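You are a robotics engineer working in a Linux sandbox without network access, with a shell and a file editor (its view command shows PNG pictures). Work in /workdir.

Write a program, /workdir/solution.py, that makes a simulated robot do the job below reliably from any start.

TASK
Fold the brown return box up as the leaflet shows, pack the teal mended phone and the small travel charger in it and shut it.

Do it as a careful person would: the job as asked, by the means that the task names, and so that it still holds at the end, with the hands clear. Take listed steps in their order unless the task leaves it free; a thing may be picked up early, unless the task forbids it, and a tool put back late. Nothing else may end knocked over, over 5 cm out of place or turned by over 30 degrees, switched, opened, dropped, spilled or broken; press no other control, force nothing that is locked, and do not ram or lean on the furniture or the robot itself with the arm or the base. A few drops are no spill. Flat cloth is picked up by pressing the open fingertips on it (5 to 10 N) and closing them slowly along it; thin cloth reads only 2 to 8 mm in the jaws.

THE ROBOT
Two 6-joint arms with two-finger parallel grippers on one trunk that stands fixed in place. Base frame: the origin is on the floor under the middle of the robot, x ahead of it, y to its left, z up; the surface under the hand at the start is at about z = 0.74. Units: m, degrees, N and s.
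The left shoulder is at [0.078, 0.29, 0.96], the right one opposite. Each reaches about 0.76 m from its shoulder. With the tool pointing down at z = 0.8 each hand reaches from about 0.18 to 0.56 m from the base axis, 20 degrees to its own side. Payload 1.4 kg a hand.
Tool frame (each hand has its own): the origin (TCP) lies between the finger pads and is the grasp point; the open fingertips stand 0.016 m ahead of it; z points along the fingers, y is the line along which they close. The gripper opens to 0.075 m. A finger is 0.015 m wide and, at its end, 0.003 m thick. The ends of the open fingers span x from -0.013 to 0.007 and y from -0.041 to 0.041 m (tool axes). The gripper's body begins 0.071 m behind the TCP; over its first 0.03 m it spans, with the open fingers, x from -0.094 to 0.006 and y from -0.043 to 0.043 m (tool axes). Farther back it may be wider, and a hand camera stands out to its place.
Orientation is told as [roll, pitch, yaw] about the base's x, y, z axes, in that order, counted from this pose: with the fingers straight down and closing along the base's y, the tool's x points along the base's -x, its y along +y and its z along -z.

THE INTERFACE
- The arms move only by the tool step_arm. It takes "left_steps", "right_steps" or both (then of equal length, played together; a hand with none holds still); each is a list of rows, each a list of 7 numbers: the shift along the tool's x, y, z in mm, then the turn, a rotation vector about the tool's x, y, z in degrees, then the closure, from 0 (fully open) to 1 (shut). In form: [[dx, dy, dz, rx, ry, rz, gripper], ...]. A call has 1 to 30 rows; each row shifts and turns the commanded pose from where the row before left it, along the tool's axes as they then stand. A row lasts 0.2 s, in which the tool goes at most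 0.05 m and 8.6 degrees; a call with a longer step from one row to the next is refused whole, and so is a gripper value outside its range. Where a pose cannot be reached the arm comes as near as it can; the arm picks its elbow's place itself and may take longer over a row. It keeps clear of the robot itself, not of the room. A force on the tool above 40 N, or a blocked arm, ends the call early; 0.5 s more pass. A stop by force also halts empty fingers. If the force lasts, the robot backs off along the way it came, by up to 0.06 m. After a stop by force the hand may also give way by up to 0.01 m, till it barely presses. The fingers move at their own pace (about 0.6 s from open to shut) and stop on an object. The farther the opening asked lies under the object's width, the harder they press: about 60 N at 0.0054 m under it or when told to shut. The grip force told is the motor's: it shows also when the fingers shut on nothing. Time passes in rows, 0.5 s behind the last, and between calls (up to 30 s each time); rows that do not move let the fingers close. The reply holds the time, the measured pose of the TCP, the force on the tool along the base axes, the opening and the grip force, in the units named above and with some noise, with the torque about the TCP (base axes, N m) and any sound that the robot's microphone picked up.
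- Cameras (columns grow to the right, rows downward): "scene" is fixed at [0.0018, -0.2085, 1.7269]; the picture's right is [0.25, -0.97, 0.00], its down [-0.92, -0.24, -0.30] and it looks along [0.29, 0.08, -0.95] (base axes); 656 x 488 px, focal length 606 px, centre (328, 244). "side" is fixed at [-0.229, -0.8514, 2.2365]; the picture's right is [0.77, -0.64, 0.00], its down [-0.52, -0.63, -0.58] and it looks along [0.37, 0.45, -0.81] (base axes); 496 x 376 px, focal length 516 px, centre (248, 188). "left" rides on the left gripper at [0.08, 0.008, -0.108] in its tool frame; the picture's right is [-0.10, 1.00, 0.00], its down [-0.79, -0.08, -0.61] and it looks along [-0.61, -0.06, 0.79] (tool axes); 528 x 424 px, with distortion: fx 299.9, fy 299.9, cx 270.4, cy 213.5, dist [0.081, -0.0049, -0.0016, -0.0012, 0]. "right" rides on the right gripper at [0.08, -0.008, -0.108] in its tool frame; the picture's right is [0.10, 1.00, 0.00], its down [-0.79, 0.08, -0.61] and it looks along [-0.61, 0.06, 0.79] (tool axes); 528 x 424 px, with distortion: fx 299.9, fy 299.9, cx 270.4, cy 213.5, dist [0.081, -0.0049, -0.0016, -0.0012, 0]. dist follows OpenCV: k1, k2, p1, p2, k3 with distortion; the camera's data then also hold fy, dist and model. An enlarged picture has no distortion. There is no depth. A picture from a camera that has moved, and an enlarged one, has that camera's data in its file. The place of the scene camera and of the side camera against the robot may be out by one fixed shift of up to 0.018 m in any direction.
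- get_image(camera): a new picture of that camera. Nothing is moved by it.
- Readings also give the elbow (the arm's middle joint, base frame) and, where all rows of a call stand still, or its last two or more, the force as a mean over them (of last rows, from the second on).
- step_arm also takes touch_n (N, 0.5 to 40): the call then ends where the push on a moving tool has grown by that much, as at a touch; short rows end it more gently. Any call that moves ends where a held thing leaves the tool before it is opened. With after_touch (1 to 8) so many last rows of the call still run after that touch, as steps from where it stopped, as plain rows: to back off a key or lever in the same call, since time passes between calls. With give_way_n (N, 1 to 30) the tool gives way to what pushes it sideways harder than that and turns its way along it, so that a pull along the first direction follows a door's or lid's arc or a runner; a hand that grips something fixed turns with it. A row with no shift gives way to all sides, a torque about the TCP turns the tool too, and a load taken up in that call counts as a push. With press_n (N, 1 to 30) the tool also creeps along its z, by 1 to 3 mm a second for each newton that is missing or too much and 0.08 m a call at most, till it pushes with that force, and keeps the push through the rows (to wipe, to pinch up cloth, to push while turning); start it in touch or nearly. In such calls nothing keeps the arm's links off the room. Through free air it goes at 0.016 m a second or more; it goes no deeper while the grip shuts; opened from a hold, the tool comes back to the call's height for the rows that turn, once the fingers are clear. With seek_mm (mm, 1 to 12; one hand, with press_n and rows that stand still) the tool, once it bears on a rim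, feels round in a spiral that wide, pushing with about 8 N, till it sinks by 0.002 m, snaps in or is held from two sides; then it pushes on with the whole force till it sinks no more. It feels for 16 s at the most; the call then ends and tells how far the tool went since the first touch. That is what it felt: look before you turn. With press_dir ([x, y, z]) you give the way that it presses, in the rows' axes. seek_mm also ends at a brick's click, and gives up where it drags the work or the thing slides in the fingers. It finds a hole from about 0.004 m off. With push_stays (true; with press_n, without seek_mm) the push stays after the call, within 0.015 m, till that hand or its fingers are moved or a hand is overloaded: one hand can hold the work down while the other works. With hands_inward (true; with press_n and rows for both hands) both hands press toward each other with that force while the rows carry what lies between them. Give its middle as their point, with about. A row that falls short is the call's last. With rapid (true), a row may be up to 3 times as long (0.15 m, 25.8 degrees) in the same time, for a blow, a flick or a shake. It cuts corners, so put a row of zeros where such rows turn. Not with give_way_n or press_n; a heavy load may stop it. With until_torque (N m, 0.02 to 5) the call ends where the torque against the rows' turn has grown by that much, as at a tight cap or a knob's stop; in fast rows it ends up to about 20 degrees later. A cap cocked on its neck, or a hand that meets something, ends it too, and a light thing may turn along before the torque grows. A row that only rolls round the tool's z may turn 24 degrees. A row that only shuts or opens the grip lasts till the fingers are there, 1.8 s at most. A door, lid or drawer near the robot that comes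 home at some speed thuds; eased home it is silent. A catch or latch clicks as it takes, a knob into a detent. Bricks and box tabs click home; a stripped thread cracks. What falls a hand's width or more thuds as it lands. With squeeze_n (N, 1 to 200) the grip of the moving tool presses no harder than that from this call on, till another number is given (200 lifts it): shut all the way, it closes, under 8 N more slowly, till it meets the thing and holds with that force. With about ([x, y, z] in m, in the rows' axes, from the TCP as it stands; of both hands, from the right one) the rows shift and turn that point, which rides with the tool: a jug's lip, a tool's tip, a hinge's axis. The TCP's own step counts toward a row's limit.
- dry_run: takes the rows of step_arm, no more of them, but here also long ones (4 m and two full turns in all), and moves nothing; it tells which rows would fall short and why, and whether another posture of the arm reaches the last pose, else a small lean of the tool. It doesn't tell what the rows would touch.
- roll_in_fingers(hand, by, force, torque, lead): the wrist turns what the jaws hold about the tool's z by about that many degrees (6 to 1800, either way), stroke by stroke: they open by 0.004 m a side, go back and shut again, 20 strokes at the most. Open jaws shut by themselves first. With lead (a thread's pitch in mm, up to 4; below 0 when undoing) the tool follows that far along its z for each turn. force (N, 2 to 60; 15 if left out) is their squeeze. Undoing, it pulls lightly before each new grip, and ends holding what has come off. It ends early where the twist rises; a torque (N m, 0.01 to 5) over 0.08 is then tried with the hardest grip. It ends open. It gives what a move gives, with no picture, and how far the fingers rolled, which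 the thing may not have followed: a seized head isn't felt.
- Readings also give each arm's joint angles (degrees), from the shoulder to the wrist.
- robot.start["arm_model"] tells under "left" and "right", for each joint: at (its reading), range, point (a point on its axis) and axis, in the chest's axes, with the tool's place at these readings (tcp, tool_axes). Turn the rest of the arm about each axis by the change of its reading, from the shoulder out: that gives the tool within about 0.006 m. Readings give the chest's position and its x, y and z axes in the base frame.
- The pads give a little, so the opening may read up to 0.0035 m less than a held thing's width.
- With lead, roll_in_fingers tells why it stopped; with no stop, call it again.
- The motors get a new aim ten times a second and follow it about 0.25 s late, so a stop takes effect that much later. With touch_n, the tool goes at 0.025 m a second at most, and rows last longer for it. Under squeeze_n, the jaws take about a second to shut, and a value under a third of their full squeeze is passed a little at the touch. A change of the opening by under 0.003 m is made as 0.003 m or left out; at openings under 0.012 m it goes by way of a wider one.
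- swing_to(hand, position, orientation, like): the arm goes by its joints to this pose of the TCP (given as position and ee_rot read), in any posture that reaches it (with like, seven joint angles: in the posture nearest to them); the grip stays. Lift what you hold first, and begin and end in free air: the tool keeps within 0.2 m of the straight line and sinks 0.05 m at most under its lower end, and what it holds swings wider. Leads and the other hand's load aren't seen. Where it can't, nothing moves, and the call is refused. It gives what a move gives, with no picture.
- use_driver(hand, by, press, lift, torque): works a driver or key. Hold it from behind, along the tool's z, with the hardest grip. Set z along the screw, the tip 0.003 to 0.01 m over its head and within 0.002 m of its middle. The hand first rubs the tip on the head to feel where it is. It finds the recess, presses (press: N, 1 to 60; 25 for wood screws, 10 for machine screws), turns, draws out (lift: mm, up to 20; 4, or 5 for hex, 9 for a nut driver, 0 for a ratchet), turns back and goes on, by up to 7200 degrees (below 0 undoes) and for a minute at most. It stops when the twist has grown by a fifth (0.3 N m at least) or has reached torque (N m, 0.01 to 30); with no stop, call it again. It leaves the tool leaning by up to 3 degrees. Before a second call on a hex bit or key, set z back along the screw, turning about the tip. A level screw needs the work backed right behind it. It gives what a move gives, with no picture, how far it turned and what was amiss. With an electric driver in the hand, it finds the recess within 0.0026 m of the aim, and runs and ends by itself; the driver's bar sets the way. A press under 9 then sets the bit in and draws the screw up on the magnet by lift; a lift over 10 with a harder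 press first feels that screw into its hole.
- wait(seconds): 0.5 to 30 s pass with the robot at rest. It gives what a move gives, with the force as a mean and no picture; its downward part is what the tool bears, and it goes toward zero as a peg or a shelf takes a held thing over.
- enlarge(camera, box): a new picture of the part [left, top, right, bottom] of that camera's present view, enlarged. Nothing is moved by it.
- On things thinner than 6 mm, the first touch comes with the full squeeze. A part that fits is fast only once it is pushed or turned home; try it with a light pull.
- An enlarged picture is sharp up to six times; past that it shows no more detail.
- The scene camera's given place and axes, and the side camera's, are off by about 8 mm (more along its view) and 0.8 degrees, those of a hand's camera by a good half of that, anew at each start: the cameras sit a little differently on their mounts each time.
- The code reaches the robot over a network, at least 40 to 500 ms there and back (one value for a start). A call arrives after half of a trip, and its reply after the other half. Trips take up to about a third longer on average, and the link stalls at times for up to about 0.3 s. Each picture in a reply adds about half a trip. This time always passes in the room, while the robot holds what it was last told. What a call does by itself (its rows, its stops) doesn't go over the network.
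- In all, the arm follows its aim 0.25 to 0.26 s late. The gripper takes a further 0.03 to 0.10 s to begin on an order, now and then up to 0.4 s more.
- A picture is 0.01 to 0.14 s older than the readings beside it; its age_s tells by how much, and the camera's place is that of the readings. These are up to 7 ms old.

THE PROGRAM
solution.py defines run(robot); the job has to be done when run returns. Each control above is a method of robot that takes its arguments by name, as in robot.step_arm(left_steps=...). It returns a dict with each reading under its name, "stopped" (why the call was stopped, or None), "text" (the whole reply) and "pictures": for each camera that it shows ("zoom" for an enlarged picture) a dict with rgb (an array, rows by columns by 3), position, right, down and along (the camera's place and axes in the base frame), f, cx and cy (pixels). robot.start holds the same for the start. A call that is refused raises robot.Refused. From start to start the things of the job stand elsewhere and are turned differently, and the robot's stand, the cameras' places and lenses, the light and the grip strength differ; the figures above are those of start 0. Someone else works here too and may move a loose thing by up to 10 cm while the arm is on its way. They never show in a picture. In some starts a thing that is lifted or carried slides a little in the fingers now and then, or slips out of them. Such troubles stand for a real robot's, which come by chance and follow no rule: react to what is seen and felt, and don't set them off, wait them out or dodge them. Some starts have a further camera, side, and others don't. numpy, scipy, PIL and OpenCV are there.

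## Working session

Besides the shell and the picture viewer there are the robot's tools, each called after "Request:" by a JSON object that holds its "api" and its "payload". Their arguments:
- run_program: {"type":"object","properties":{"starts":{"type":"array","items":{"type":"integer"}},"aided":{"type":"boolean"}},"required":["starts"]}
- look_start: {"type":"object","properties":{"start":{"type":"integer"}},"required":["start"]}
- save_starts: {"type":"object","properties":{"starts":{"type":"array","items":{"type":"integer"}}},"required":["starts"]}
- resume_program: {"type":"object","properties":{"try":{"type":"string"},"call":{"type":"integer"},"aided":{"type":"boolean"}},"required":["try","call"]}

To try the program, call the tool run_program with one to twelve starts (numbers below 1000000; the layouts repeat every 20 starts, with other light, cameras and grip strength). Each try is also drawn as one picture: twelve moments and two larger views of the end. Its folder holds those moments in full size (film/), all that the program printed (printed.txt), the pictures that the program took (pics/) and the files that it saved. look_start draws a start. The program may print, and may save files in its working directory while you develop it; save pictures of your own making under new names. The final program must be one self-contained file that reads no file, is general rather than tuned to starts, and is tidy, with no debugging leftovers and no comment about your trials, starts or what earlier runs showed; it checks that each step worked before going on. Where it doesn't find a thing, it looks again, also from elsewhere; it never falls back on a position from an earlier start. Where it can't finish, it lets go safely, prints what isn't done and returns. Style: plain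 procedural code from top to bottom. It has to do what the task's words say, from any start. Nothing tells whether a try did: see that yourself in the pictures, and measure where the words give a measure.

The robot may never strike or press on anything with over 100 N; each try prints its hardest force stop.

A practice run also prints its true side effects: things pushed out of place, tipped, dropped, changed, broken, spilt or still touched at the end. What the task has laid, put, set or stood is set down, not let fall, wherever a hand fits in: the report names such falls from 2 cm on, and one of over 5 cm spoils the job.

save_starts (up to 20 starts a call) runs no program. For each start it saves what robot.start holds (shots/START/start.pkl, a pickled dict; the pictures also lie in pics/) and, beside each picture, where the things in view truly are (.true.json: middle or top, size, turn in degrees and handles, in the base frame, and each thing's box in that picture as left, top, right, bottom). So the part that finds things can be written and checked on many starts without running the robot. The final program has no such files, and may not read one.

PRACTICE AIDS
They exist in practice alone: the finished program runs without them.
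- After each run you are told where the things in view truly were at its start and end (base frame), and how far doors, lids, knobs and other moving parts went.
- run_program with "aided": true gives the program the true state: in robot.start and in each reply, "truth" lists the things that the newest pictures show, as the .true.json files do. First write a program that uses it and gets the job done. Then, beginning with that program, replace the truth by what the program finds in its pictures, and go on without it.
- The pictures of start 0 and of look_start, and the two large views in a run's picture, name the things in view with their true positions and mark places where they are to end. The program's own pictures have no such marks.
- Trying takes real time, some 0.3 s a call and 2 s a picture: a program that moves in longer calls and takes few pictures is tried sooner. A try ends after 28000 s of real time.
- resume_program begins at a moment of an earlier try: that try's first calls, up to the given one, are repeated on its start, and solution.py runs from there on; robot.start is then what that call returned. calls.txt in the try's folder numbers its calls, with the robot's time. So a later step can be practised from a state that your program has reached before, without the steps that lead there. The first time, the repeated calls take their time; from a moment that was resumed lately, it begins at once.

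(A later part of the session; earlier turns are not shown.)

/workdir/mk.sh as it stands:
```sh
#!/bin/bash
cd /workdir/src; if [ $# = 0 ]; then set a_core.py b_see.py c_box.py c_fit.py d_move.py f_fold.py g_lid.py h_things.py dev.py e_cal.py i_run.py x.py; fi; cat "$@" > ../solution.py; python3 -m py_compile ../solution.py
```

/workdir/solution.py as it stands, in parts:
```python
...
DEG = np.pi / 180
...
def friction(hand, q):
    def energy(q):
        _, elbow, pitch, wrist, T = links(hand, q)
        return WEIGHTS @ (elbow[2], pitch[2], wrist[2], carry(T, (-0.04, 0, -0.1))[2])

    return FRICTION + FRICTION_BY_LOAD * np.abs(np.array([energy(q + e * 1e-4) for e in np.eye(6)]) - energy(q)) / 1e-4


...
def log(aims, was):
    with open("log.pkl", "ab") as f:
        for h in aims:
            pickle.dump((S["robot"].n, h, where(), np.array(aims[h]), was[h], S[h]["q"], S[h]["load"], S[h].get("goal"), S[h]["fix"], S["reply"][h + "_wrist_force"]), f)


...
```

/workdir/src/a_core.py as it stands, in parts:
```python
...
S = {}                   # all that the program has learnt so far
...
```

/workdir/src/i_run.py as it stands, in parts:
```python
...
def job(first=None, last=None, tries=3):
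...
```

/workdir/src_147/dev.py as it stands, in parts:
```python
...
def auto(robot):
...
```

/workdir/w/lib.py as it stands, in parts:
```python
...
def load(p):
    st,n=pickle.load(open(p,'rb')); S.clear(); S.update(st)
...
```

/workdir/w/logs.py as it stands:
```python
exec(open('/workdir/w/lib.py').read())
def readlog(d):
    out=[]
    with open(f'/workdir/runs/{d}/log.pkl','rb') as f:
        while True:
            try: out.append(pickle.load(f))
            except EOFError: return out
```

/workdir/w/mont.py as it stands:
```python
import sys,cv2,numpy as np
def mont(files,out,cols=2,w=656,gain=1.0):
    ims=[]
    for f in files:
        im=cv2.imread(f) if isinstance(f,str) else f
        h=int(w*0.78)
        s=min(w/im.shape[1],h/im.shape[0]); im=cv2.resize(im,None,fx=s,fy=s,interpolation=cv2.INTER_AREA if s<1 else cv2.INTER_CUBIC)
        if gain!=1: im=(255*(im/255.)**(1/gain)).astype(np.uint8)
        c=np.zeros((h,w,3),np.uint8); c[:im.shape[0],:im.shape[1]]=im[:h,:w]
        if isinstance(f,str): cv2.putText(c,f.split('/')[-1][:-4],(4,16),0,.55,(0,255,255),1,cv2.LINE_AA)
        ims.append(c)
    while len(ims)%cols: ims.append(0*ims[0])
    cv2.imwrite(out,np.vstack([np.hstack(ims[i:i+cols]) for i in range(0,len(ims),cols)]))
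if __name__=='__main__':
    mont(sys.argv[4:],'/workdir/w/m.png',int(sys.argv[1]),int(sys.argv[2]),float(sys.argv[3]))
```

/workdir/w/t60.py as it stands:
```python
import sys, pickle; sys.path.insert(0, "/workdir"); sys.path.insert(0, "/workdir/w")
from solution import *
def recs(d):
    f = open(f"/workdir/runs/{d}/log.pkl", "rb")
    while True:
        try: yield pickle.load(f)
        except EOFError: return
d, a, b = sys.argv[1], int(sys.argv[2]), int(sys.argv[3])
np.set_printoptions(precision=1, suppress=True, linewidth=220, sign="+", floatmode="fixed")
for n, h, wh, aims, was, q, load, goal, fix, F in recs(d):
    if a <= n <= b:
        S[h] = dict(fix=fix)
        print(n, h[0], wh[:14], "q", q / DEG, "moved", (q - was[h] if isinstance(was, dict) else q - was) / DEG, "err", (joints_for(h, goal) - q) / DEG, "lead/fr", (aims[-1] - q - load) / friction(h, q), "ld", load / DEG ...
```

Request:
{"api": "run_program", "payload": {"starts": [27,31,23,36], "aided": true}}

```text
start 27: the program ran to its end; ended at 403 s after 246 calls; force stops 0; side effects: none; picture: runs/151_start27/film.png
truly, at the start (base frame, m): brown return box middle [0.507, 0.18, 0.747], turned 7.0 degrees; teal mended phone middle [0.541, -0.162, 0.754], turned 64.0 degrees; brown return box inside top [0.507, 0.182, 0.749], turned 7.0 degrees; small travel charger middle [0.411, -0.083, 0.757], turned 56.0 degrees; brown return box left back ear middle [0.397, 0.247, 0.747], turned to 0.0 degrees (shut 90.0, open 0.0); brown return box left side middle [0.407, 0.167, 0.747], turned to -0.0 degrees (shut 90.0, open 0.0); brown return box left lid wing middle [0.397, 0.327, 0.747], turned to 0.0 degrees (shut 90.0, open 0.0); brown return box left front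 ear middle [0.418, 0.086, 0.747], turned to -0.0 degrees (shut 90.0, open 0.0); brown return box back wall middle [0.497, 0.261, 0.747], turned to 0.0 degrees (shut 90.0, open 0.0); brown return box lid middle [0.488, 0.336, 0.747], turned to -0.0 degrees (shut 90.0, open 0.0); brown return box front wall middle [0.518, 0.099, 0.747], turned to 0.0 degrees (shut 90.0, open 0.0); brown return box lid flap middle [0.479, 0.407, 0.747], turned to -0.0 degrees (shut 90.0, open 0.0); brown return box wall top middle [0.52, 0.077, 0.747], turned to 0.0 degrees (shut 90.0, open 0.0); brown return box inner wall middle [0.523, 0.054, 0.747], turned to 0.0 degrees (shut 90.0, open 0.0); brown return box right back ear middle [0.597, 0.273, 0.747], turned to 0.0 degrees (shut 90.0, open 0.0); brown return box right lid wing middle [0.578, 0.35, 0.747], turned to 0.0 degrees (shut 90.0, open 0.0)
truly, at the end (base frame, m): brown return box middle [0.481, 0.258, 0.747], turned 92.0 degrees; teal mended phone middle [0.541, -0.162, 0.754], turned 64.0 degrees; brown return box inside top [0.479, 0.258, 0.749], turned 92.0 degrees; small travel charger middle [0.411, -0.083, 0.757], turned 56.0 degrees; brown return box right lid wing middle [0.318, 0.345, 0.747], turned to -0.0 degrees (shut 90.0, open 0.0); brown return box lid flap middle [0.252, 0.252, 0.747], turned to -0.0 degrees (shut 90.0, open 0.0); brown return box right back ear middle [0.397, 0.356, 0.747], turned to 0.0 degrees (shut 90.0, open 0.0); brown return box lid middle [0.323, 0.254, 0.747], turned to -0.4 degrees (shut 90.0, open 0.0); brown return box back wall middle [0.399, 0.256, 0.748], turned to 0.1 degrees (shut 90.0, open 0.0); brown return box right side middle [0.478, 0.359, 0.747], turned to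 -0.1 degrees (shut 90.0, open 0.0); brown return box left lid wing middle [0.324, 0.162, 0.747], turned to 0.0 degrees (shut 90.0, open 0.0); brown return box left back ear middle [0.403, 0.16, 0.76], turned to 0.0 degrees (shut 90.0, open 0.0); brown return box right front ear middle [0.56, 0.361, 0.747], turned to 0.0 degrees (shut 90.0, open 0.0)
truly, parts that move: brown return box left back ear turns from 90 (shut) to 0 (open) degrees: 0 at the start, 0 to 0 on the way, 0 at the end; brown return box left side turns from 90 (shut) to 0 (open) degrees: -0 at the start, -0 to 102.3 on the way, 41.9 at the end; brown return box left lid wing turns from 90 (shut) to 0 (open) degrees: 0 at the start, 0 to 0 on the way, 0 at the end; brown return box left front ear turns from 90 (shut) to 0 (open) degrees: -0 at the start, -0 to -0 on the way, 0 at the end; brown return box back wall turns from 90 (shut) to 0 (open) degrees: 0 at the start, -0.5 to 0.1 on the way, 0.1 at the end; brown return box lid turns from 90 (shut) to 0 (open) degrees: -0 at the start, -0.8 to -0 on the way, -0.4 at the end; brown return box front wall turns from 90 (shut) to 0 (open) degrees: 0 at the start, 0 to 0.1 on the way, 0 at the end; brown return box lid flap turns from 90 (shut) to 0 (open) degrees: -0 at the start, -0 to -0 on the way, -0 at the end
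cal 0.77 3.2 [(7, 2), (7, 2)] edge 0.311 -1 0.384
54 lay th 477,235,88 ERR [-2.  -0.3 -0.4]
f 2.1 r 0 f 4.9 117 first 479,240,89 ERR [-1.2 -1.7 -0.4] Lside 51
134 lay th 488,244,89
151 lay th 491,249,90 ERR [-1.8 -1.2 -0.2]
r 0 f 2.8 196 first 492,252,90
r 0 f 4.2 246 first 493,255,91 Lside 44
NOT DONE: could not first

start 31: the program ran to its end; ended at 722 s after 479 calls; force stops 0; side effects: none; picture: runs/151_start31/film.png
truly, at the start (base frame, m): brown return box middle [0.503, 0.169, 0.747], turned -93.0 degrees; teal mended phone middle [0.51, -0.158, 0.754], turned 116.0 degrees; brown return box inside top [0.504, 0.169, 0.749], turned -93.0 degrees; small travel charger middle [0.405, -0.106, 0.757], turned 83.0 degrees; brown return box left front ear middle [0.426, 0.274, 0.747], turned to -0.0 degrees (shut 90.0, open 0.0); brown return box inner wall middle [0.376, 0.176, 0.747], turned to 0.0 degrees (shut 90.0, open 0.0); brown return box left side middle [0.508, 0.27, 0.747], turned to 0.0 degrees (shut 90.0, open 0.0); brown return box wall top middle [0.399, 0.175, 0.747], turned to 0.0 degrees (shut 90.0, open 0.0); brown return box front wall middle [0.421, 0.174, 0.747], turned to -0.0 degrees (shut 90.0, open 0.0)
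truly, at the end (base frame, m): brown return box middle [0.378, 0.168, 0.747], turned -3.0 degrees; teal mended phone middle [0.511, -0.158, 0.754], turned 116.0 degrees; brown return box inside top [0.378, 0.17, 0.749], turned -3.0 degrees; small travel charger middle [0.405, -0.106, 0.757], turned 83.0 degrees; brown return box left lid wing middle [0.296, 0.333, 0.747], turned to 0.0 degrees (shut 90.0, open 0.0); brown return box lid flap middle [0.391, 0.397, 0.747], turned to -0.0 degrees (shut 90.0, open 0.0); brown return box lid middle [0.387, 0.325, 0.747], turned to -0.1 degrees (shut 90.0, open 0.0); brown return box left back ear middle [0.313, 0.228, 0.774], turned to 95.5 degrees (shut 90.0, open 0.0); brown return box back wall middle [0.382, 0.249, 0.748], turned to 0.1 degrees (shut 90.0, open 0.0); brown return box left side middle [0.289, 0.173, 0.766], turned to 68.1 degrees (shut 90.0, open 0.0); brown return box right lid wing middle [0.478, 0.323, 0.748], turned to 1.4 degrees (shut 90.0, open 0.0); brown return box right back ear middle [0.447, 0.221, 0.773], turned to 93.6 degrees (shut 90.0, open 0.0); brown return box left front ear middle [0.308, 0.112, 0.774], turned to 85.5 degrees (shut 90.0, open 0.0); brown return box right side middle [0.465, 0.163, 0.766], turned to 72.7 degrees (shut 90.0, open 0.0)
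truly, parts that move: brown return box left front ear turns from 90 (shut) to 0 (open) degrees: -0 at the start, -1.7 to 155.5 on the way, 85.5 at the end; brown return box inner wall turns from 90 (shut) to 0 (open) degrees: 0 at the start, 0 to 0.6 on the way, 0.2 at the end; brown return box left side turns from 90 (shut) to 0 (open) degrees: 0 at the start, -1 to 135.1 on the way, 68.1 at the end; brown return box wall top turns from 90 (shut) to 0 (open) degrees: 0 at the start, -0.2 to 0.7 on the way, -0.2 at the end; brown return box front wall turns from 90 (shut) to 0 (open) degrees: -0 at the start, -0.7 to 2.6 on the way, 0 at the end; brown return box right front ear turns from 90 (shut) to 0 (open) degrees: -0 at the start, -3.9 to 149 on the way, 79.9 at the end; brown return box right side turns from 90 (shut) to 0 (open) degrees: 0 at the start, 0 to 136.7 on the way, 72.7 at the end; brown return box back wall turns from 90 (shut) to 0 (open) degrees: -0 at the start, -1.4 to 2.4 on the way, 0.1 at the end
cal 0.76 2.5 [(7, 3), (7, 4)] edge 0.305 -3 0.325
54 lay th 380,217,-101
71 lay th 376,215,-103
88 lay th 376,215,-104
105 lay th 368,237,-92 ERR [-1.6 -0.   0.8]
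f 2.1 r 28 f 2.1 170 first 371,239,-92 Rside 73(72)
189 move t m89/100 369,274,21 TILT 1 Rside 61(59)
207 move t 414,265,87 ERR [-1.6  0.2  1. ] Rside 74(72)
225 move t 419,260,87
f 2.1 r 14 f 3.5 283 second 419,264,88 ERR [-1.6  1.1  0.9] Lside 54(54)
r 14 f 1.4 328 second 418,267,88 ERR [-2.4  0.   0.3] Lside 74(74)
346 move t 369,168,-3
[e robot's body] 460 ears 371,171,-3 LfrE 84(86) LbkE 94(96) RfrE 78 RbkE 93(93)
blocked l[90 26 32] w30 F[-4  3 12] box+1-0-0t0 | LfrE 86, Lside 68, RfrE 80, Rside 92 
off hold_upri:1429/fold_fron [ 2.9 -1.5 14.2] [-5.6 55.5 68.7 68.6 36.3 87.9] [-1.3  4.1  0.4 -6.1 -1.5  1.1] [ 0.2  1.2  1.  -1.6 -0.4  0.6] 0.012
Could not front this time: something is in the way of the left hand
479 front 371,171,-3
NOT DONE: could not front

start 23: the program ran to its end; ended at 334 s after 189 calls; force stops 0; side effects: none; picture: runs/151_start23/film.png
truly, at the start (base frame, m): brown return box middle [0.36, 0.168, 0.747], turned -36.0 degrees; teal mended phone middle [0.382, -0.218, 0.754], turned -21.0 degrees; brown return box inside top [0.361, 0.169, 0.749], turned -36.0 degrees; small travel charger middle [0.432, -0.121, 0.757], turned 101.0 degrees; brown return box front wall middle [0.313, 0.102, 0.747], turned to -0.0 degrees (shut 90.0, open 0.0); brown return box wall top middle [0.299, 0.083, 0.747], turned to 0.0 degrees (shut 90.0, open 0.0); brown return box inner wall middle [0.286, 0.065, 0.747], turned to 0.0 degrees (shut 90.0, open 0.0); brown return box left front ear middle [0.23, 0.16, 0.747], turned to 0.0 degrees (shut 90.0, open 0.0); brown return box left side middle [0.278, 0.227, 0.747], turned to 0.0 degrees (shut 90.0, open 0.0); brown return box right front ear middle [0.394,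 0.042, 0.747], turned to -0.0 degrees (shut 90.0, open 0.0); brown return box right side middle [0.442, 0.109, 0.747], turned to -0.0 degrees (shut 90.0, open 0.0); brown return box back wall middle [0.407, 0.234, 0.747], turned to 0.0 degrees (shut 90.0, open 0.0); brown return box left back ear middle [0.325, 0.292, 0.747], turned to 0.0 degrees (shut 90.0, open 0.0); brown return box right back ear middle [0.489, 0.174, 0.747], turned to 0.0 degrees (shut 90.0, open 0.0); brown return box lid middle [0.452, 0.296, 0.747], turned to -0.0 degrees (shut 90.0, open 0.0); brown return box left lid wing middle [0.379, 0.351, 0.747], turned to 0.0 degrees (shut 90.0, open 0.0)
truly, at the end (base frame, m): brown return box middle [0.366, 0.175, 0.747], turned -93.0 degrees; teal mended phone middle [0.382, -0.218, 0.754], turned -21.0 degrees; brown return box inside top [0.367, 0.175, 0.749], turned -93.0 degrees; small travel charger middle [0.431, -0.121, 0.757], turned 101.0 degrees; brown return box left front ear middle [0.288, 0.279, 0.747], turned to 0.0 degrees (shut 90.0, open 0.0); brown return box left side middle [0.37, 0.276, 0.747], turned to -1.4 degrees (shut 90.0, open 0.0); brown return box inner wall middle [0.239, 0.18, 0.747], turned to -0.0 degrees (shut 90.0, open 0.0); brown return box wall top middle [0.261, 0.179, 0.747], turned to -0.0 degrees (shut 90.0, open 0.0); brown return box front wall middle [0.284, 0.178, 0.747], turned to 0.0 degrees (shut 90.0, open 0.0); brown return box left back ear middle [0.451, 0.272, 0.747], turned to -0.0 degrees (shut 90.0, open 0.0); brown return box right front ear middle [0.279, 0.087, 0.764], turned to 0.0 degrees (shut 90.0, open 0.0); brown return box back wall middle [0.447, 0.171, 0.747], turned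 to -0.0 degrees (shut 90.0, open 0.0); brown return box left lid wing middle [0.529, 0.259, 0.747], turned to -0.0 degrees (shut 90.0, open 0.0)
truly, parts that move: brown return box front wall turns from 90 (shut) to 0 (open) degrees: -0 at the start, -0 to 0.4 on the way, 0 at the end; brown return box wall top turns from 90 (shut) to 0 (open) degrees: 0 at the start, 0 to 0 on the way, -0 at the end; brown return box inner wall turns from 90 (shut) to 0 (open) degrees: 0 at the start, 0 to 0 on the way, -0 at the end; brown return box left front ear turns from 90 (shut) to 0 (open) degrees: 0 at the start, 0 to 0 on the way, 0 at the end; brown return box left side turns from 90 (shut) to 0 (open) degrees: 0 at the start, -2.5 to 0 on the way, -1.4 at the end; brown return box right front ear turns from 90 (shut) to 0 (open) degrees: -0 at the start, -0 to -0 on the way, 0 at the end; brown return box right side turns from 90 (shut) to 0 (open) degrees: -0 at the start, -0 to 101.7 on the way, 57.1 at the end; brown return box back wall turns from 90 (shut) to 0 (open) degrees: 0 at the start, -0.1 to 0.1 on the way, -0 at the end
cal 0.81 4.2 [(7, 3), (7, 5)] edge 0.243 0 0.196
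54 lay th 375,161,-89
f 2.1 r 42 f 4.2 121 first 380,175,-90 Rside 58
138 lay th 374,175,-91 ERR [-0.2 -1.6 -0.5]
155 lay th 368,174,-91
172 lay th 369,176,-92
189 lay th 367,176,-92
NOT DONE: could not lay the blank by the board's edge

start 36: the program ran to its end; ended at 229 s after 152 calls; force stops 0; side effects: none; picture: runs/151_start36/film.png
truly, at the start (base frame, m): brown return box middle [0.427, 0.083, 0.747], turned -48.0 degrees; teal mended phone middle [0.303, -0.234, 0.754], turned 26.0 degrees; brown return box inside top [0.428, 0.084, 0.749], turned -48.0 degrees; small travel charger middle [0.311, -0.324, 0.757], turned 176.0 degrees; black work board middle [0.479, -0.204, 0.743], turned -91.0 degrees; brown return box left back ear middle [0.42, 0.212, 0.747], turned to 0.0 degrees (shut 90.0, open 0.0); brown return box left lid wing middle [0.485, 0.257, 0.747], turned to 0.0 degrees (shut 90.0, open 0.0); brown return box right front ear middle [0.432, -0.048, 0.747], turned to -0.0 degrees (shut 90.0, open 0.0); leaflet middle [0.634, -0.353, 0.879], turned -91.0 degrees; brown return box left side middle [0.359, 0.158, 0.747], turned to 0.0 degrees (shut 90.0, open 0.0); brown return box inner wall middle [0.332, -0.002, 0.747], turned to 0.0 degrees (shut 90.0, open 0.0); brown return box wall top middle [0.349, 0.013, 0.747], turned to 0.0 degrees (shut 90.0, open 0.0); brown return box left front ear middle [0.298, 0.103, 0.747], turned to 0.0 degrees (shut 90.0, open 0.0); brown return box front wall middle [0.366, 0.029, 0.747], turned to -0.0 degrees (shut 90.0, open 0.0); brown return box right side middle [0.494, 0.007, 0.747], turned to -0.0 degrees (shut 90.0, open 0.0); brown return box lid middle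 [0.544, 0.187, 0.747], turned to -0.0 degrees (shut 90.0, open 0.0)
truly, at the end (base frame, m): brown return box middle [0.413, 0.135, 0.748], turned -24.0 degrees; teal mended phone middle [0.303, -0.234, 0.754], turned 26.0 degrees; brown return box inside top [0.414, 0.137, 0.749], turned -24.0 degrees; small travel charger middle [0.311, -0.324, 0.757], turned 176.0 degrees; brown return box left lid wing middle [0.394, 0.318, 0.743], turned to -0.0 degrees (shut 90.0, open 0.0); brown return box left back ear middle [0.354, 0.25, 0.746], turned to 0.9 degrees (shut 90.0, open 0.0); brown return box left side middle [0.321, 0.176, 0.747], turned to -0.1 degrees (shut 90.0, open 0.0); brown return box lid flap middle [0.506, 0.344, 0.741], turned to -0.0 degrees (shut 90.0, open 0.0); brown return box lid middle [0.477, 0.279, 0.744], turned to -0.3 degrees (shut 90.0, open 0.0); brown return box back wall middle [0.446, 0.209, 0.746], turned to -0.9 degrees (shut 90.0, open 0.0); black work board middle [0.479, -0.204, 0.743], turned -91.0 degrees; brown return box left front ear middle [0.288, 0.101, 0.749], turned to 1.4 degrees (shut 90.0, open 0.0); leaflet middle [0.634, -0.353, 0.879], turned -91.0 degrees
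truly, parts that move: brown return box left back ear turns from 90 (shut) to 0 (open) degrees: 0 at the start, 0 to 1 on the way, 0.9 at the end; brown return box left lid wing turns from 90 (shut) to 0 (open) degrees: 0 at the start, 0 to 0 on the way, -0 at the end; brown return box right front ear turns from 90 (shut) to 0 (open) degrees: -0 at the start, -0.3 to 0.1 on the way, -0.3 at the end; brown return box left side turns from 90 (shut) to 0 (open) degrees: 0 at the start, -2.3 to 0 on the way, -0.1 at the end; brown return box inner wall turns from 90 (shut) to 0 (open) degrees: 0 at the start, 0 to 0.2 on the way, 0.2 at the end; brown return box wall top turns from 90 (shut) to 0 (open) degrees: 0 at the start, 0 to 0.5 on the way, 0.5 at the end; brown return box left front ear turns from 90 (shut) to 0 (open) degrees: 0 at the start, 0 to 1.4 on the way, 1.4 at the end; brown return box front wall turns from 90 (shut) to 0 (open) degrees: -0 at the start, -0.3 to 1.8 on the way, 0.6 at the end
cal 0.63 3.1 [(7, 4), (7, 6)] edge 0.134 -2 0.23
54 lay th 372,55,-91
f 1.4 r 58 f 0.7 114 first 377,63,-92 Rside 70
132 move t 410,140,-44 TILT 1 Rside 56
149 move t 418,131,-24 TILT 1 Rside 70
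Could not move the box this time: no hand can take hold of the box
150 move t m93/100 418,131,-24 TILT 1
Could not move the box this time: no hand can take hold of the box
151 move t m93/100 418,131,-24 TILT 1
Could not move the box this time: no hand can take hold of the box
152 move t m93/100 418,131,-24 TILT 1
NOT DONE: could not move the box
```

```bash
cd /workdir; for d in runs/151_*; do echo $d; ls -l --time-style=full-iso $d | awk '{print $7, $9}' | sort | sed -n '3p;$p'; ls $d/pics | wc -l; done; ls runs/151_start31 | tr '\n' ' '; nproc; head -30 runs/151_start31/calls.txt
```

```text
runs/151_start23
00:00:00.000000000 film.png
02:18:15.498288770 film
58
runs/151_start27
00:00:00.000000000 film.png
02:20:35.810293898 film
58
runs/151_start31
00:00:00.000000000 film.png
02:28:12.790310600 film
74
runs/151_start36
00:00:00.000000000 film.png
02:16:04.298283975 film
60
calls.txt ck.txt ck_105.pkl ck_170.pkl ck_189.pkl ck_207.pkl ck_225.pkl ck_283.pkl ck_328.pkl ck_346.pkl ck_460.pkl ck_479.pkl ck_54.pkl ck_71.pkl ck_88.pkl ck_cal.pkl ck_ears.pkl ck_first.pkl ck_second.pkl film film.png log.pkl p_0054_0_lay_the_blan.pkl p_0054_0_lay_the_blan.png p_0071_0_lay_the_blan.pkl p_0071_0_lay_the_blan.png p_0088_0_lay_the_blan.pkl p_0088_0_lay_the_blan.png p_0105_0_lay_the_blan.pkl p_0105_0_lay_the_blan.png p_0170_0_first.pkl p_0170_0_first.png p_0189_0_move_the_box.pkl p_0189_0_move_the_box.png p_0207_0_move_the_box.pkl p_0207_0_move_the_box.png p_0225_0_move_the_box.pkl p_0225_0_move_the_box.png p_0283_0_second.pkl p_0283_0_second.png p_0328_0_second.pkl p_0328_0_second.png p_0346_0_move_the_box.pkl p_0346_0_move_the_box.png p_0460_0_ears.pkl p_0460_0_ears.png p_0479_0_front.pkl p_0479_0_front.png p_471_blocked.pkl p_471_blocked.png pics printed.txt solution.py 2
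1 1.0 s swing_to
2 2.0 s swing_to
3 2.1 s get_image
4 2.5 s enlarge
5 5.6 s step_arm
6 5.8 s get_image
7 9.6 s step_arm
8 9.7 s get_image
9 12.8 s step_arm
10 12.9 s get_image
11 16.5 s step_arm
12 16.6 s get_image
13 20.3 s step_arm
14 20.5 s get_image
15 23.7 s step_arm
16 23.8 s get_image
17 27.1 s step_arm
18 27.2 s get_image
19 31.6 s step_arm
20 31.8 s enlarge
21 37.5 s step_arm
22 37.7 s get_image
23 41.6 s step_arm
24 41.8 s get_image
25 44.3 s step_arm
26 44.4 s get_image
27 48.0 s step_arm
28 48.1 s get_image
29 51.8 s step_arm
30 51.9 s get_image
```

```bash
cd /workdir; cat > src/x.py <<'EOF'


def run(robot):
    at = auto(robot)
    S["peeks"] = ["blocked", "peak"]
    S["mute"] = ["inner", "top"]
    S["trace"] = "polar"
    job("first", "first", 1)
EOF
./mk.sh
```

```text
(no output)
```

Request:
{"api": "resume_program", "payload": {"try": "151_start23", "call": 54, "aided": true}}

```text
start 23: the program ran to its end; ended at 210 s after 79 calls; force stops 0; side effects: none; picture: runs/152_start23/film.png
truly, at the start (base frame, m): brown return box middle [0.36, 0.168, 0.747], turned -36.0 degrees; teal mended phone middle [0.382, -0.218, 0.754], turned -21.0 degrees; brown return box inside top [0.361, 0.169, 0.749], turned -36.0 degrees; small travel charger middle [0.432, -0.121, 0.757], turned 101.0 degrees; brown return box front wall middle [0.313, 0.102, 0.747], turned to -0.0 degrees (shut 90.0, open 0.0); brown return box wall top middle [0.299, 0.083, 0.747], turned to 0.0 degrees (shut 90.0, open 0.0); brown return box inner wall middle [0.286, 0.065, 0.747], turned to 0.0 degrees (shut 90.0, open 0.0); brown return box left front ear middle [0.23, 0.16, 0.747], turned to 0.0 degrees (shut 90.0, open 0.0); brown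 return box left side middle [0.278, 0.227, 0.747], turned to 0.0 degrees (shut 90.0, open 0.0); brown return box right front ear middle [0.394, 0.042, 0.747], turned to -0.0 degrees (shut 90.0, open 0.0); brown return box right side middle [0.442, 0.109, 0.747], turned to -0.0 degrees (shut 90.0, open 0.0); brown return box back wall middle [0.407, 0.234, 0.747], turned to 0.0 degrees (shut 90.0, open 0.0); brown return box left back ear middle [0.325, 0.292, 0.747], turned to 0.0 degrees (shut 90.0, open 0.0); brown return box right back ear middle [0.489, 0.174, 0.747], turned to 0.0 degrees (shut 90.0, open 0.0); brown return box lid middle [0.452, 0.296, 0.747], turned to -0.0 degrees (shut 90.0, open 0.0); brown return box left lid wing middle [0.379, 0.351, 0.747], turned to 0.0 degrees (shut 90.0, open 0.0)
truly, at the end (base frame, m): brown return box middle [0.379, 0.171, 0.747], turned -90.0 degrees; teal mended phone middle [0.382, -0.218, 0.754], turned -21.0 degrees; brown return box inside top [0.381, 0.171, 0.749], turned -90.0 degrees; small travel charger middle [0.432, -0.121, 0.757], turned 101.0 degrees; brown return box left front ear middle [0.297, 0.273, 0.747], turned to 0.0 degrees (shut 90.0, open 0.0); brown return box left side middle [0.38, 0.272, 0.747], turned to -1.4 degrees (shut 90.0, open 0.0); brown return box inner wall middle [0.252, 0.172, 0.747], turned to -0.0 degrees (shut 90.0, open 0.0); brown return box wall top middle [0.275, 0.172, 0.747], turned to 0.0 degrees (shut 90.0, open 0.0); brown return box front wall middle [0.298, 0.172, 0.747], turned to 0.0 degrees (shut 90.0, open 0.0); brown return box left back ear middle [0.46, 0.271, 0.747], turned to -0.0 degrees (shut 90.0, open 0.0); brown return box right front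 ear middle [0.296, 0.082, 0.765], turned to 0.0 degrees (shut 90.0, open 0.0); brown return box back wall middle [0.46, 0.17, 0.747], turned to 0.0 degrees (shut 90.0, open 0.0); brown return box left lid wing middle [0.539, 0.261, 0.747], turned to -0.0 degrees (shut 90.0, open 0.0)
truly, parts that move: brown return box front wall turns from 90 (shut) to 0 (open) degrees: -0 at the start, -0 to 0.2 on the way, 0 at the end; brown return box wall top turns from 90 (shut) to 0 (open) degrees: 0 at the start, 0 to 0 on the way, 0 at the end; brown return box inner wall turns from 90 (shut) to 0 (open) degrees: 0 at the start, 0 to 0 on the way, -0 at the end; brown return box left front ear turns from 90 (shut) to 0 (open) degrees: 0 at the start, 0 to 0 on the way, 0 at the end; brown return box left side turns from 90 (shut) to 0 (open) degrees: 0 at the start, -2.4 to 0 on the way, -1.4 at the end; brown return box right front ear turns from 90 (shut) to 0 (open) degrees: -0 at the start, -0 to -0 on the way, 0 at the end; brown return box right side turns from 90 (shut) to 0 (open) degrees: -0 at the start, -0 to 114.8 on the way, 63.7 at the end; brown return box back wall turns from 90 (shut) to 0 (open) degrees: 0 at the start, -0.1 to 0 on the way, 0 at the end
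0 0.0 [ 0  1 -5] true 13 r34 n-11 root -1,0
0 0.0 [-1  0  0] true 18 r33 n-8 root -1,-0
1 0.7 [ 0  0 -1] true 18 r34 n-7 root -2,-0
1 0.7 [-1  0  1] true 22 r33 n-7 root -1,0
2 1.4 [0 0 0] true 24 r34 n-6 root -2,-0
3 1.4 [ 1  1 -1] true 27 r33 n-6 root -2,-0
4 1.4 [1 0 0] true 31 r33 n-6 root -2,-0
4 1.4 [0 0 1] true 34 r33 n-5 root -1,-0
6 2.1 [1 1 1] true 41 r33 n-5 root -2,-0
10 2.1 [2 1 2] true 55 r31 n-4 root -2,0
11 2.1 [-3  1  4] true 68 r30 n-3 root -2,0
f 2.1 r 42 0 0.0 [ 2 -1 -1] true 34 r25 n-14 root -3,-0
3 0.0 [-3  0 -1] true 40 r23 n-7 root -4,-0
8 0.0 [-1  1 -2] true 55 r24 n-5 root -4,0
12 0.0 [ 1  2 -1] true 77 r25 n-3 root -5,0
14 0.0 [-1  2  0] true 92 r25 n-1 root -5,-0
15 0.0 [ 0  2 -3] true 93 r22 n-1 root -6,-0
15 0.0 [ 0  2 -4] true 93 r21 n-2 root -7,-0
15 0.7 [-1  1 -4] true 94 r21 n-1 root -7,-0
17 1.4 [ 2  2 -4] true 99 r21 n-1 root -7,0
19 1.4 [ 2  1 -4] true 111 r20 n-1 root -8,0
21 1.4 [ 6  0 -5] true 115 r16 n-1 root -9,-0
22 1.4 [11 -2 -9] true 97 r9 n1 root -10,0
f 1.4 peak r[69 -2  9] w0 F[-2 -8  4] box-11+6-0t0 | Rside 97 
133 first 381,173,-90 Rside 64
```

Request:
{"api": "resume_program", "payload": {"try": "151_start27", "call": 54, "aided": true}}

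```text
start 27: the program ran to its end; ended at 205 s after 94 calls; force stops 0; side effects: none; picture: runs/153_start27/film.png
truly, at the start (base frame, m): brown return box middle [0.507, 0.18, 0.747], turned 7.0 degrees; teal mended phone middle [0.541, -0.162, 0.754], turned 64.0 degrees; brown return box inside top [0.507, 0.182, 0.749], turned 7.0 degrees; small travel charger middle [0.411, -0.083, 0.757], turned 56.0 degrees; brown return box left back ear middle [0.397, 0.247, 0.747], turned to 0.0 degrees (shut 90.0, open 0.0); brown return box left side middle [0.407, 0.167, 0.747], turned to -0.0 degrees (shut 90.0, open 0.0); brown return box left lid wing middle [0.397, 0.327, 0.747], turned to 0.0 degrees (shut 90.0, open 0.0); brown return box left front ear middle [0.418, 0.086, 0.747], turned to -0.0 degrees (shut 90.0, open 0.0); brown return box back wall middle [0.497, 0.261, 0.747], turned to 0.0 degrees (shut 90.0, open 0.0); brown return box lid middle [0.488, 0.336, 0.747], turned to -0.0 degrees (shut 90.0, open 0.0); brown return box front wall middle [0.518, 0.099, 0.747], turned to 0.0 degrees (shut 90.0, open 0.0); brown return box lid flap middle [0.479, 0.407, 0.747], turned to -0.0 degrees (shut 90.0, open 0.0); brown return box wall top middle [0.52, 0.077, 0.747], turned to 0.0 degrees (shut 90.0, open 0.0); brown return box inner wall middle [0.523, 0.054, 0.747], turned to 0.0 degrees (shut 90.0, open 0.0); brown return box right back ear middle [0.597, 0.273, 0.747], turned to 0.0 degrees (shut 90.0, open 0.0); brown return box right lid wing middle [0.578, 0.35, 0.747], turned to 0.0 degrees (shut 90.0, open 0.0)
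truly, at the end (base frame, m): brown return box middle [0.467, 0.247, 0.747], turned 90.0 degrees; teal mended phone middle [0.541, -0.162, 0.754], turned 64.0 degrees; brown return box inside top [0.466, 0.247, 0.749], turned 90.0 degrees; small travel charger middle [0.411, -0.083, 0.757], turned 56.0 degrees; brown return box right lid wing middle [0.307, 0.337, 0.747], turned to -0.0 degrees (shut 90.0, open 0.0); brown return box right back ear middle [0.386, 0.347, 0.747], turned to 0.0 degrees (shut 90.0, open 0.0); brown return box lid flap middle [0.238, 0.245, 0.747], turned to -0.0 degrees (shut 90.0, open 0.0); brown return box lid middle [0.31, 0.246, 0.747], turned to -0.3 degrees (shut 90.0, open 0.0); brown return box back wall middle [0.386, 0.246, 0.747], turned to -0.0 degrees (shut 90.0, open 0.0); brown return box right side middle [0.466, 0.348, 0.747], turned to -1.4 degrees (shut 90.0, open 0.0); brown return box left lid wing middle [0.308, 0.154, 0.747], turned to 0.0 degrees (shut 90.0, open 0.0); brown return box left back ear middle [0.388, 0.151, 0.761], turned to 0.0 degrees (shut 90.0, open 0.0); brown return box right front ear middle [0.549, 0.349, 0.747], turned to 0.0 degrees (shut 90.0, open 0.0)
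truly, parts that move: brown return box left back ear turns from 90 (shut) to 0 (open) degrees: 0 at the start, 0 to 0 on the way, 0 at the end; brown return box left side turns from 90 (shut) to 0 (open) degrees: -0 at the start, -0 to 79 on the way, 42.8 at the end; brown return box left lid wing turns from 90 (shut) to 0 (open) degrees: 0 at the start, 0 to 0 on the way, 0 at the end; brown return box left front ear turns from 90 (shut) to 0 (open) degrees: -0 at the start, -0 to -0 on the way, 0 at the end; brown return box back wall turns from 90 (shut) to 0 (open) degrees: 0 at the start, -0.5 to 0 on the way, -0 at the end; brown return box lid turns from 90 (shut) to 0 (open) degrees: -0 at the start, -0.7 to -0 on the way, -0.3 at the end; brown return box front wall turns from 90 (shut) to 0 (open) degrees: 0 at the start, 0 to 0.1 on the way, 0 at the end; brown return box lid flap turns from 90 (shut) to 0 (open) degrees: -0 at the start, -0 to -0 on the way, -0 at the end
0 0.0 [ 0 -2 -5] true 10 r34 n-9 root -1,0
0 0.0 [-1  0  0] true 14 r34 n-6 root -1,0
0 0.7 [ 0 -1  0] true 14 r34 n-6 root -1,-0
1 1.4 [ 0  0 -1] true 15 r35 n-5 root -2,-0
1 1.4 [0 0 0] true 17 r35 n-5 root -2,-0
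2 2.1 [ 1  0 -1] true 18 r35 n-5 root -2,0
3 2.1 [ 1  0 -1] true 22 r34 n-5 root -2,0
4 2.1 [0 0 2] true 32 r34 n-5 root -3,0
7 2.1 [3 0 2] true 41 r34 n-4 root -3,-0
11 2.1 [ 1 -1  5] true 60 r34 n-2 root -3,-0
f 2.1 r 0 0 0.0 [ 0 -1 -1] true 28 r24 n-10 root -3,0
1 0.0 [0 0 0] true 33 r24 n-8 root -3,-0
2 0.0 [0 0 0] true 38 r25 n-8 root -3,0
3 0.0 [-1 -1  0] true 43 r25 n-5 root -3,0
5 0.0 [-1 -1  0] true 52 r26 n-3 root -4,0
5 0.0 [-1 -1  0] true 52 r25 n-3 root -4,0
6 0.7 [ 0 -1 -1] true 53 r27 n-3 root -5,-0
6 0.7 [-1 -1  0] true 54 r27 n-2 root -5,-0
7 1.4 [-1 -1 -1] true 59 r27 n-2 root -5,-0
8 1.4 [ 0 -1 -2] true 60 r27 n-2 root -6,-0
9 1.4 [ 0 -1 -3] true 63 r25 n-1 root -6,0
9 1.4 [-2 -1 -5] true 64 r23 n-2 root -7,-0
9 2.1 [-2 -1 -4] true 64 r24 n-2 root -6,-0
9 2.8 [-3 -1 -3] true 67 r25 n-2 root -7,-1
10 3.5 [-1  0 -3] true 68 r25 n-2 root -7,0
11 3.5 [-1 -1 -3] true 72 r26 n-1 root -7,-0
13 3.5 [ 1 -1 -4] true 79 r24 n-1 root -8,0
15 3.5 [  3  -4 -15] true 76 r13 n-1 root -9,-1
22 3.5 [ 17  -8 -18] true 56 r1 n-3 root -9,0
f 3.5 peak r[-75   8  -1] w0 F[-4 -6  0] box+9-3+1t0 | Lside 56 
148 first 479,244,90 Lside 44
NOT DONE: could not first
```

View /workdir/runs/151_start31/p_471_blocked.png

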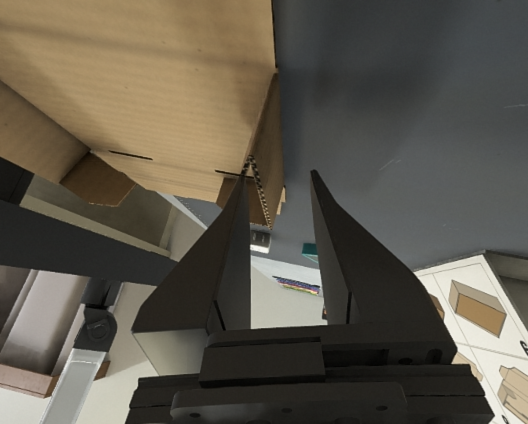

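```bash
cd /workdir; ls runs/151_start31/film runs/151_start31/pics | tail -40 | tr '\n' ' '; sed -n 461,480p runs/151_start31/calls.txt | tr '\n' ';'; python3 w/t60.py 151_start31 461 472; python3 w/mont.py 2 600 0.8 runs/151_start31/p_0460_0_ears.png runs/151_start31/p_0479_0_front.png
```

```text
034_right.json 034_right.png 037_right.json 037_right.png 039_right.json 039_right.png 042_right.json 042_right.png 045_zoom.json 045_zoom.png 046_zoom.json 046_zoom.png 067_zoom.json 067_zoom.png 088_zoom.json 088_zoom.png 108_zoom.json 108_zoom.png 128_zoom.json 128_zoom.png 200_zoom.json 200_zoom.png 221_zoom.json 221_zoom.png 241_zoom.json 241_zoom.png 260_zoom.json 260_zoom.png 322_zoom.json 322_zoom.png 370_zoom.json 370_zoom.png 389_zoom.json 389_zoom.png 508_zoom.json 508_zoom.png 520_left.json 520_left.png 528_zoom.json 528_zoom.png 461 695.9 s dry_run;462 696.7 s step_arm;463 701.8 s step_arm;464 703.4 s step_arm;465 704.2 s step_arm;466 705.1 s step_arm;467 706.0 s step_arm;468 707.8 s step_arm;469 708.9 s step_arm;470 709.7 s step_arm;471 709.8 s get_image;472 711.0 s step_arm;473 712.4 s step_arm;474 714.5 s step_arm;475 715.5 s step_arm;476 716.5 s step_arm;477 721.2 s step_arm;478 722.1 s swing_to;479 722.2 s enlarge;462 l hold_upri:1428 q [ +37.6   -2.9 +108.0  +74.0   -0.4  +38.5] moved [+0.0 +0.1 -0.0 -0.1 +0.1 +0.0] err [-0.0 -0.0 +0.0 +0.1 +0.0 +0.1] lead/fr [-0.1 -0.2 -0.1 -0.2 -0.4 -0.1] ld [+0.0 +0.0 +0.0 +0.0 +0.0 +0.0]
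463 l hold_upri:1428 q [ -2.9 +53.7 +60.2 +82.0 +35.0 +91.5] moved [-40.6 +56.7 -47.8  +8.0 +35.4 +53.0] err [+0.4 +0.7 -2.5 +1.3 +0.1 +0.5] lead/fr [-0.4 +1.5 -4.5 +3.1 +1.2 +2.0] ld [+0.0 +0.0 +0.0 +0.0 +0.0 +0.0]
464 l hold_upri:1428 q [ -2.5 +56.5 +63.9 +75.8 +35.3 +92.2] moved [+0.4 +2.7 +3.7 -6.2 +0.2 +0.7] err [-0.1 +0.4 -1.7 +0.6 -0.1 -0.2] lead/fr [+1.4 +1.3 -1.3 -0.0 +0.9 +0.8] ld [+0.0 +0.0 +0.0 +0.0 +0.0 +0.0]
465 l hold_upri:1428 q [ -2.2 +56.6 +63.5 +75.8 +35.3 +92.3] moved [+0.3 +0.2 -0.4 +0.0 +0.0 +0.1] err [-0.4 +0.2 -1.4 +0.6 -0.2 -0.3] lead/fr [+0.6 +1.5 -3.3 +1.7 +0.4 +0.2] ld [+0.0 +0.0 +0.0 +0.0 +0.0 +0.0]
466 l hold_upri:1428 q [ -2.4 +56.9 +62.0 +76.3 +35.3 +92.3] moved [-0.3 +0.3 -1.6 +0.6 -0.0 +0.0] err [-0.1 -0.1 +0.2 +0.1 -0.2 -0.4] lead/fr [-0.8 +1.5 -3.1 +1.9 +0.2 +0.1] ld [+0.0 +0.0 +0.0 +0.0 +0.0 +0.0]
467 l hold_upri:1428 q [ -2.5 +57.0 +63.7 +76.4 +35.3 +92.3] moved [-0.1 +0.1 +1.7 +0.0 -0.0 -0.0] err [-0.1 -0.2 -1.5 +0.1 -0.1 -0.3] lead/fr [-1.5 +0.7 -1.4 +0.9 +0.1 +0.1] ld [+0.0 +0.0 +0.0 +0.0 +0.0 +0.0]
468 l hold_upri:1429 q [ -4.9 +54.9 +70.2 +69.4 +36.4 +88.1] moved [-2.4 -2.1 +6.5 -7.0 +1.2 -4.2] err [-0.6 +1.8 -0.5 -2.5 -0.5 +0.4] lead/fr [-3.5 +0.7 +0.4 -4.9 +0.5 -0.4] ld [+0.0 +0.0 +0.0 +0.0 +0.0 +0.0]
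469 l hold_upri:1429 q [ -5.4 +55.0 +69.8 +68.4 +36.4 +87.9] moved [-0.5 +0.1 -0.5 -1.0 -0.0 -0.2] err [-0.1 +1.8 -0.0 -1.4 -0.5 +0.7] lead/fr [-4.3 +2.0 -0.7 -7.3 -1.2 +0.2] ld [+0.0 +0.0 +0.0 +0.0 +0.0 +0.0]
470 l hold_upri:1429 q [ -5.6 +55.5 +68.7 +68.6 +36.3 +87.9] moved [-0.2 +0.6 -1.0 +0.2 -0.1 +0.1] err [+0.2 +1.2 +1.0 -1.6 -0.4 +0.6] lead/fr [-4.3 +2.9 +0.6 -9.9 -1.8 +1.9] ld [+0.0 +0.0 +0.0 +0.0 +0.0 +0.0]
472 l ease_off:359/c q [ -5.2 +55.3 +68.8 +69.2 +36.5 +87.8] moved [+0.5 -0.2 +0.1 +0.6 +0.1 -0.1] err [-0.3 +0.2 -0.1 -0.6 -0.1 -0.0] lead/fr [-0.1 +0.6 +0.0 -1.9 -0.5 +0.2] ld [+0.0 +0.0 +0.0 +0.0 +0.0 +0.0]
```

View /workdir/w/m.png

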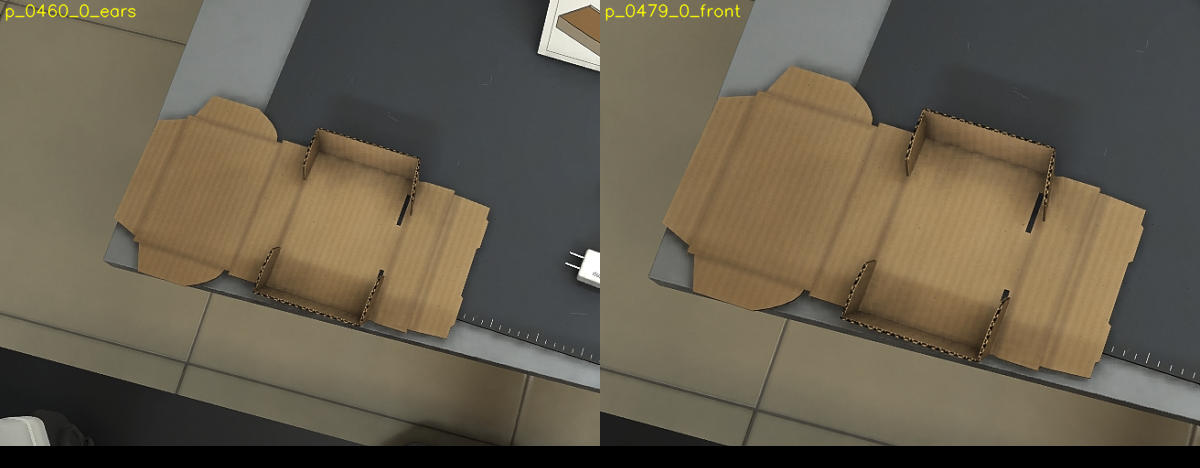

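```bash
cd /workdir; python3 w/t60.py 151_start31 473 478; cat w/t56.py; grep -n "range" start0/*.txt 2>/dev/null | head; python3 - <<'EOF'
import pickle,glob
f=sorted(glob.glob('/workdir/shots/*/start.pkl'))[0]
s=pickle.load(open(f,'rb'))
for j in s['arm_model']['left'].get('joints', s['arm_model']['left']): print(j)
print(s['text'][-600:])
EOF
```

```text
473 l set_grip:401/c q [ -5.2 +55.3 +69.1 +68.4 +36.4 +87.9] moved [-0.0 -0.0 +0.3 -0.8 -0.0 +0.0] err [-0.3 +0.2 -0.5 +0.2 -0.0 -0.0] lead/fr [-0.0 +0.6 -0.5 -0.7 -0.5 +0.1] ld [+0.0 +0.0 +0.0 +0.0 +0.0 +0.0]
474 l clear_han:1166 q [ +0.6 +56.3 +53.7 +86.0 +34.7 +94.6] moved [ +5.8  +1.1 -15.4 +17.6  -1.7  +6.8] err [-0.4 +1.0 -2.1 +1.5 +0.3 -0.4] lead/fr [+0.4 +1.2 -2.2 +1.7 -0.8 +0.5] ld [+0.0 +0.0 +0.0 +0.0 +0.0 +0.0]
475 l clear_han:1166 q [ +0.3 +51.6 +54.2 +86.8 +34.7 +94.7] moved [-0.3 -4.7 +0.5 +0.9 +0.0 +0.1] err [+0.2 +4.0 -5.7 +5.0 +0.0 -0.2] lead/fr [-0.0 -0.8 +1.7 +1.1 -0.1 -0.6] ld [+0.0 +0.0 +0.0 +0.0 +0.0 +0.0]
476 l withdraw:1057/ q [ +0.3 +44.7 +57.4 +86.6 +34.7 +94.7] moved [+0.0 -6.9 +3.2 -0.3 -0.0 +0.0] err [ -0.0  +7.4 -12.4  +9.0  +0.1  +0.1] lead/fr [+0.0 -0.6 -0.5 +1.0 +0.2 +0.4] ld [+0.0 +0.0 +0.0 +0.0 +0.0 +0.0]
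477 l withdraw:1058/ q [ +37.9   -3.0 +107.7  +74.6   -0.1  +39.9] moved [+37.5 -47.7 +50.3 -12.0 -34.8 -54.9] err [-0.8 +0.2 -0.4 -0.2 -0.2 -1.3] lead/fr [-0.8 -0.8 +0.5 -1.4 -1.5 -3.4] ld [+0.0 +0.0 +0.0 +0.0 +0.0 +0.0]
exec(open('/workdir/w/logs.py').read())
np.set_printoptions(precision=2)
def tau(hand,q):
    def energy(q):
        _, elbow, pitch, wrist, T = links(hand, q)
        return WEIGHTS @ (elbow[2], pitch[2], wrist[2], carry(T, (-0.04, 0, -0.1))[2])
    return -(np.array([energy(q + e * 1e-4) for e in np.eye(6)]) - energy(q)) / 1e-4
for d in sys.argv[1:]:
    L=readlog(d)
    for n,h,wh,aims,was,q,ld,goal,fix,F in L:
        if np.abs(ld).max()>0 or len(aims)<3: continue
        mv=np.sign(aims[-1]-aims[max(0,len(aims)-5)])*(np.abs(aims[-1]-aims[max(0,len(aims)-5)])>1.5*DEG)
        if mv.any(): print(n,h[0],wh[:14].ljust(14),' '.join(f"{'- +'[int(m)+1]}{e:+.2f}/{f:.2f}" for m,e,f in zip(mv,(aims[-1]-q)/DEG,friction(h,q)/DEG)),tau(h,q)[1:5])
at
range
point
axis
slides
tcp
tool_axes
]
left_wrist_force: [-0.1, 0.2, -0.3]
left_torque: [0.02, -0.01, -0.03]
left_width: 0.0749
left_grasp_force: 0.0
left_joint angles: [28.9, 12.5, 0.0, 95.9, 71.6, 89.3, 28.7]
left_elbow: [0.1269, 0.263, 1.2182]
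right_position: [0.2578, -0.4678, 0.9553]
right_ee_rot: [-0.2, 0.7, -0.7]
right_wrist_force: [-0.2, -0.1, 0.3]
right_torque: [-0.02, -0.01, 0.03]
right_width: 0.0749
right_grasp_force: 0.1
right_joint angles: [-34.5, 5.6, 0.0, 104.4, 70.4, 90.6, -33.9]
right_elbow: [0.098, -0.326, 1.2228]
chest position: [-0.0, -0.0, 0.9601]
chest axes: [[1.0, 0.0, 0.0], [0.0, 1.0, 0.0], [0.0, 0.0, 1.0]]
```

```bash
cd /workdir; python3 - <<'EOF'
import pickle,glob
f=sorted(glob.glob('/workdir/shots/*/start.pkl'))[0]
s=pickle.load(open(f,'rb'))
m=s['arm_model']['left']
for k in ('at','range','axis'): print(k,m[k])
EOF
cat > w/t61.py <<'EOF'
import sys, pickle; sys.path.insert(0, "/workdir")
from solution import *
import matplotlib; matplotlib.use("Agg"); import matplotlib.pyplot as plt
def recs(d):
    f = open(f"/workdir/runs/{d}/log.pkl", "rb")
    while True:
        try: yield pickle.load(f)
        except EOFError: return
ds = sys.argv[1:]
fig, ax = plt.subplots(6, len(ds), figsize=(8 * len(ds), 13), squeeze=False)
for c, d in enumerate(ds):
    for n, h, wh, aims, was, q, load, goal, fix, F in recs(d):
        if np.abs(load).max() > 0: continue
        for k, j in enumerate((1, 2, 3)):
            mv = (q - was)[j] / DEG
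            if len(aims) > 4: mv = (aims[-1] - aims[-5])[j] / DEG
            if abs(mv) < 0.4: continue
            a = ax[k + 3 * (h == "right"), c]
            a.plot(n, ((aims[-1] - q)[j] - np.sign(mv) * friction(h, q)[j]) / DEG, "r^" if mv > 0 else "bv", ms=4)
            a.set_ylim(-3, 3); a.grid(True); a.set_ylabel(f"{h} q{j}")
plt.tight_layout(); plt.savefig("/workdir/w/m.png", dpi=75)
EOF
python3 w/t61.py 151_start31 141_start36
```

```text
at [28.88, 12.45, 0.0, 95.91, 71.64, 89.31, 28.69]
range [[-148.0, 173.0], [-88.0, 118.0], [0.0, 0.0], [2.0, 175.0], [-88.0, 88.0], [2.0, 178.0], [-118.0, 118.0]]
axis [[0.0, 0.0, -1.0], [0.4829, 0.8757, 0.0], [0.0, 0.0, 0.0], [0.4829, 0.8757, 0.0], [0.4829, 0.8757, 0.0], [0.8757, -0.4829, 0.0], [0.0058, 0.0106, 0.9999]]Traceback (most recent call last):
  File "/workdir/w/t61.py", line 3, in <module>
    import matplotlib; matplotlib.use("Agg"); import matplotlib.pyplot as plt
    ^^^^^^^^^^^^^^^^^
ModuleNotFoundError: No module named 'matplotlib'
```

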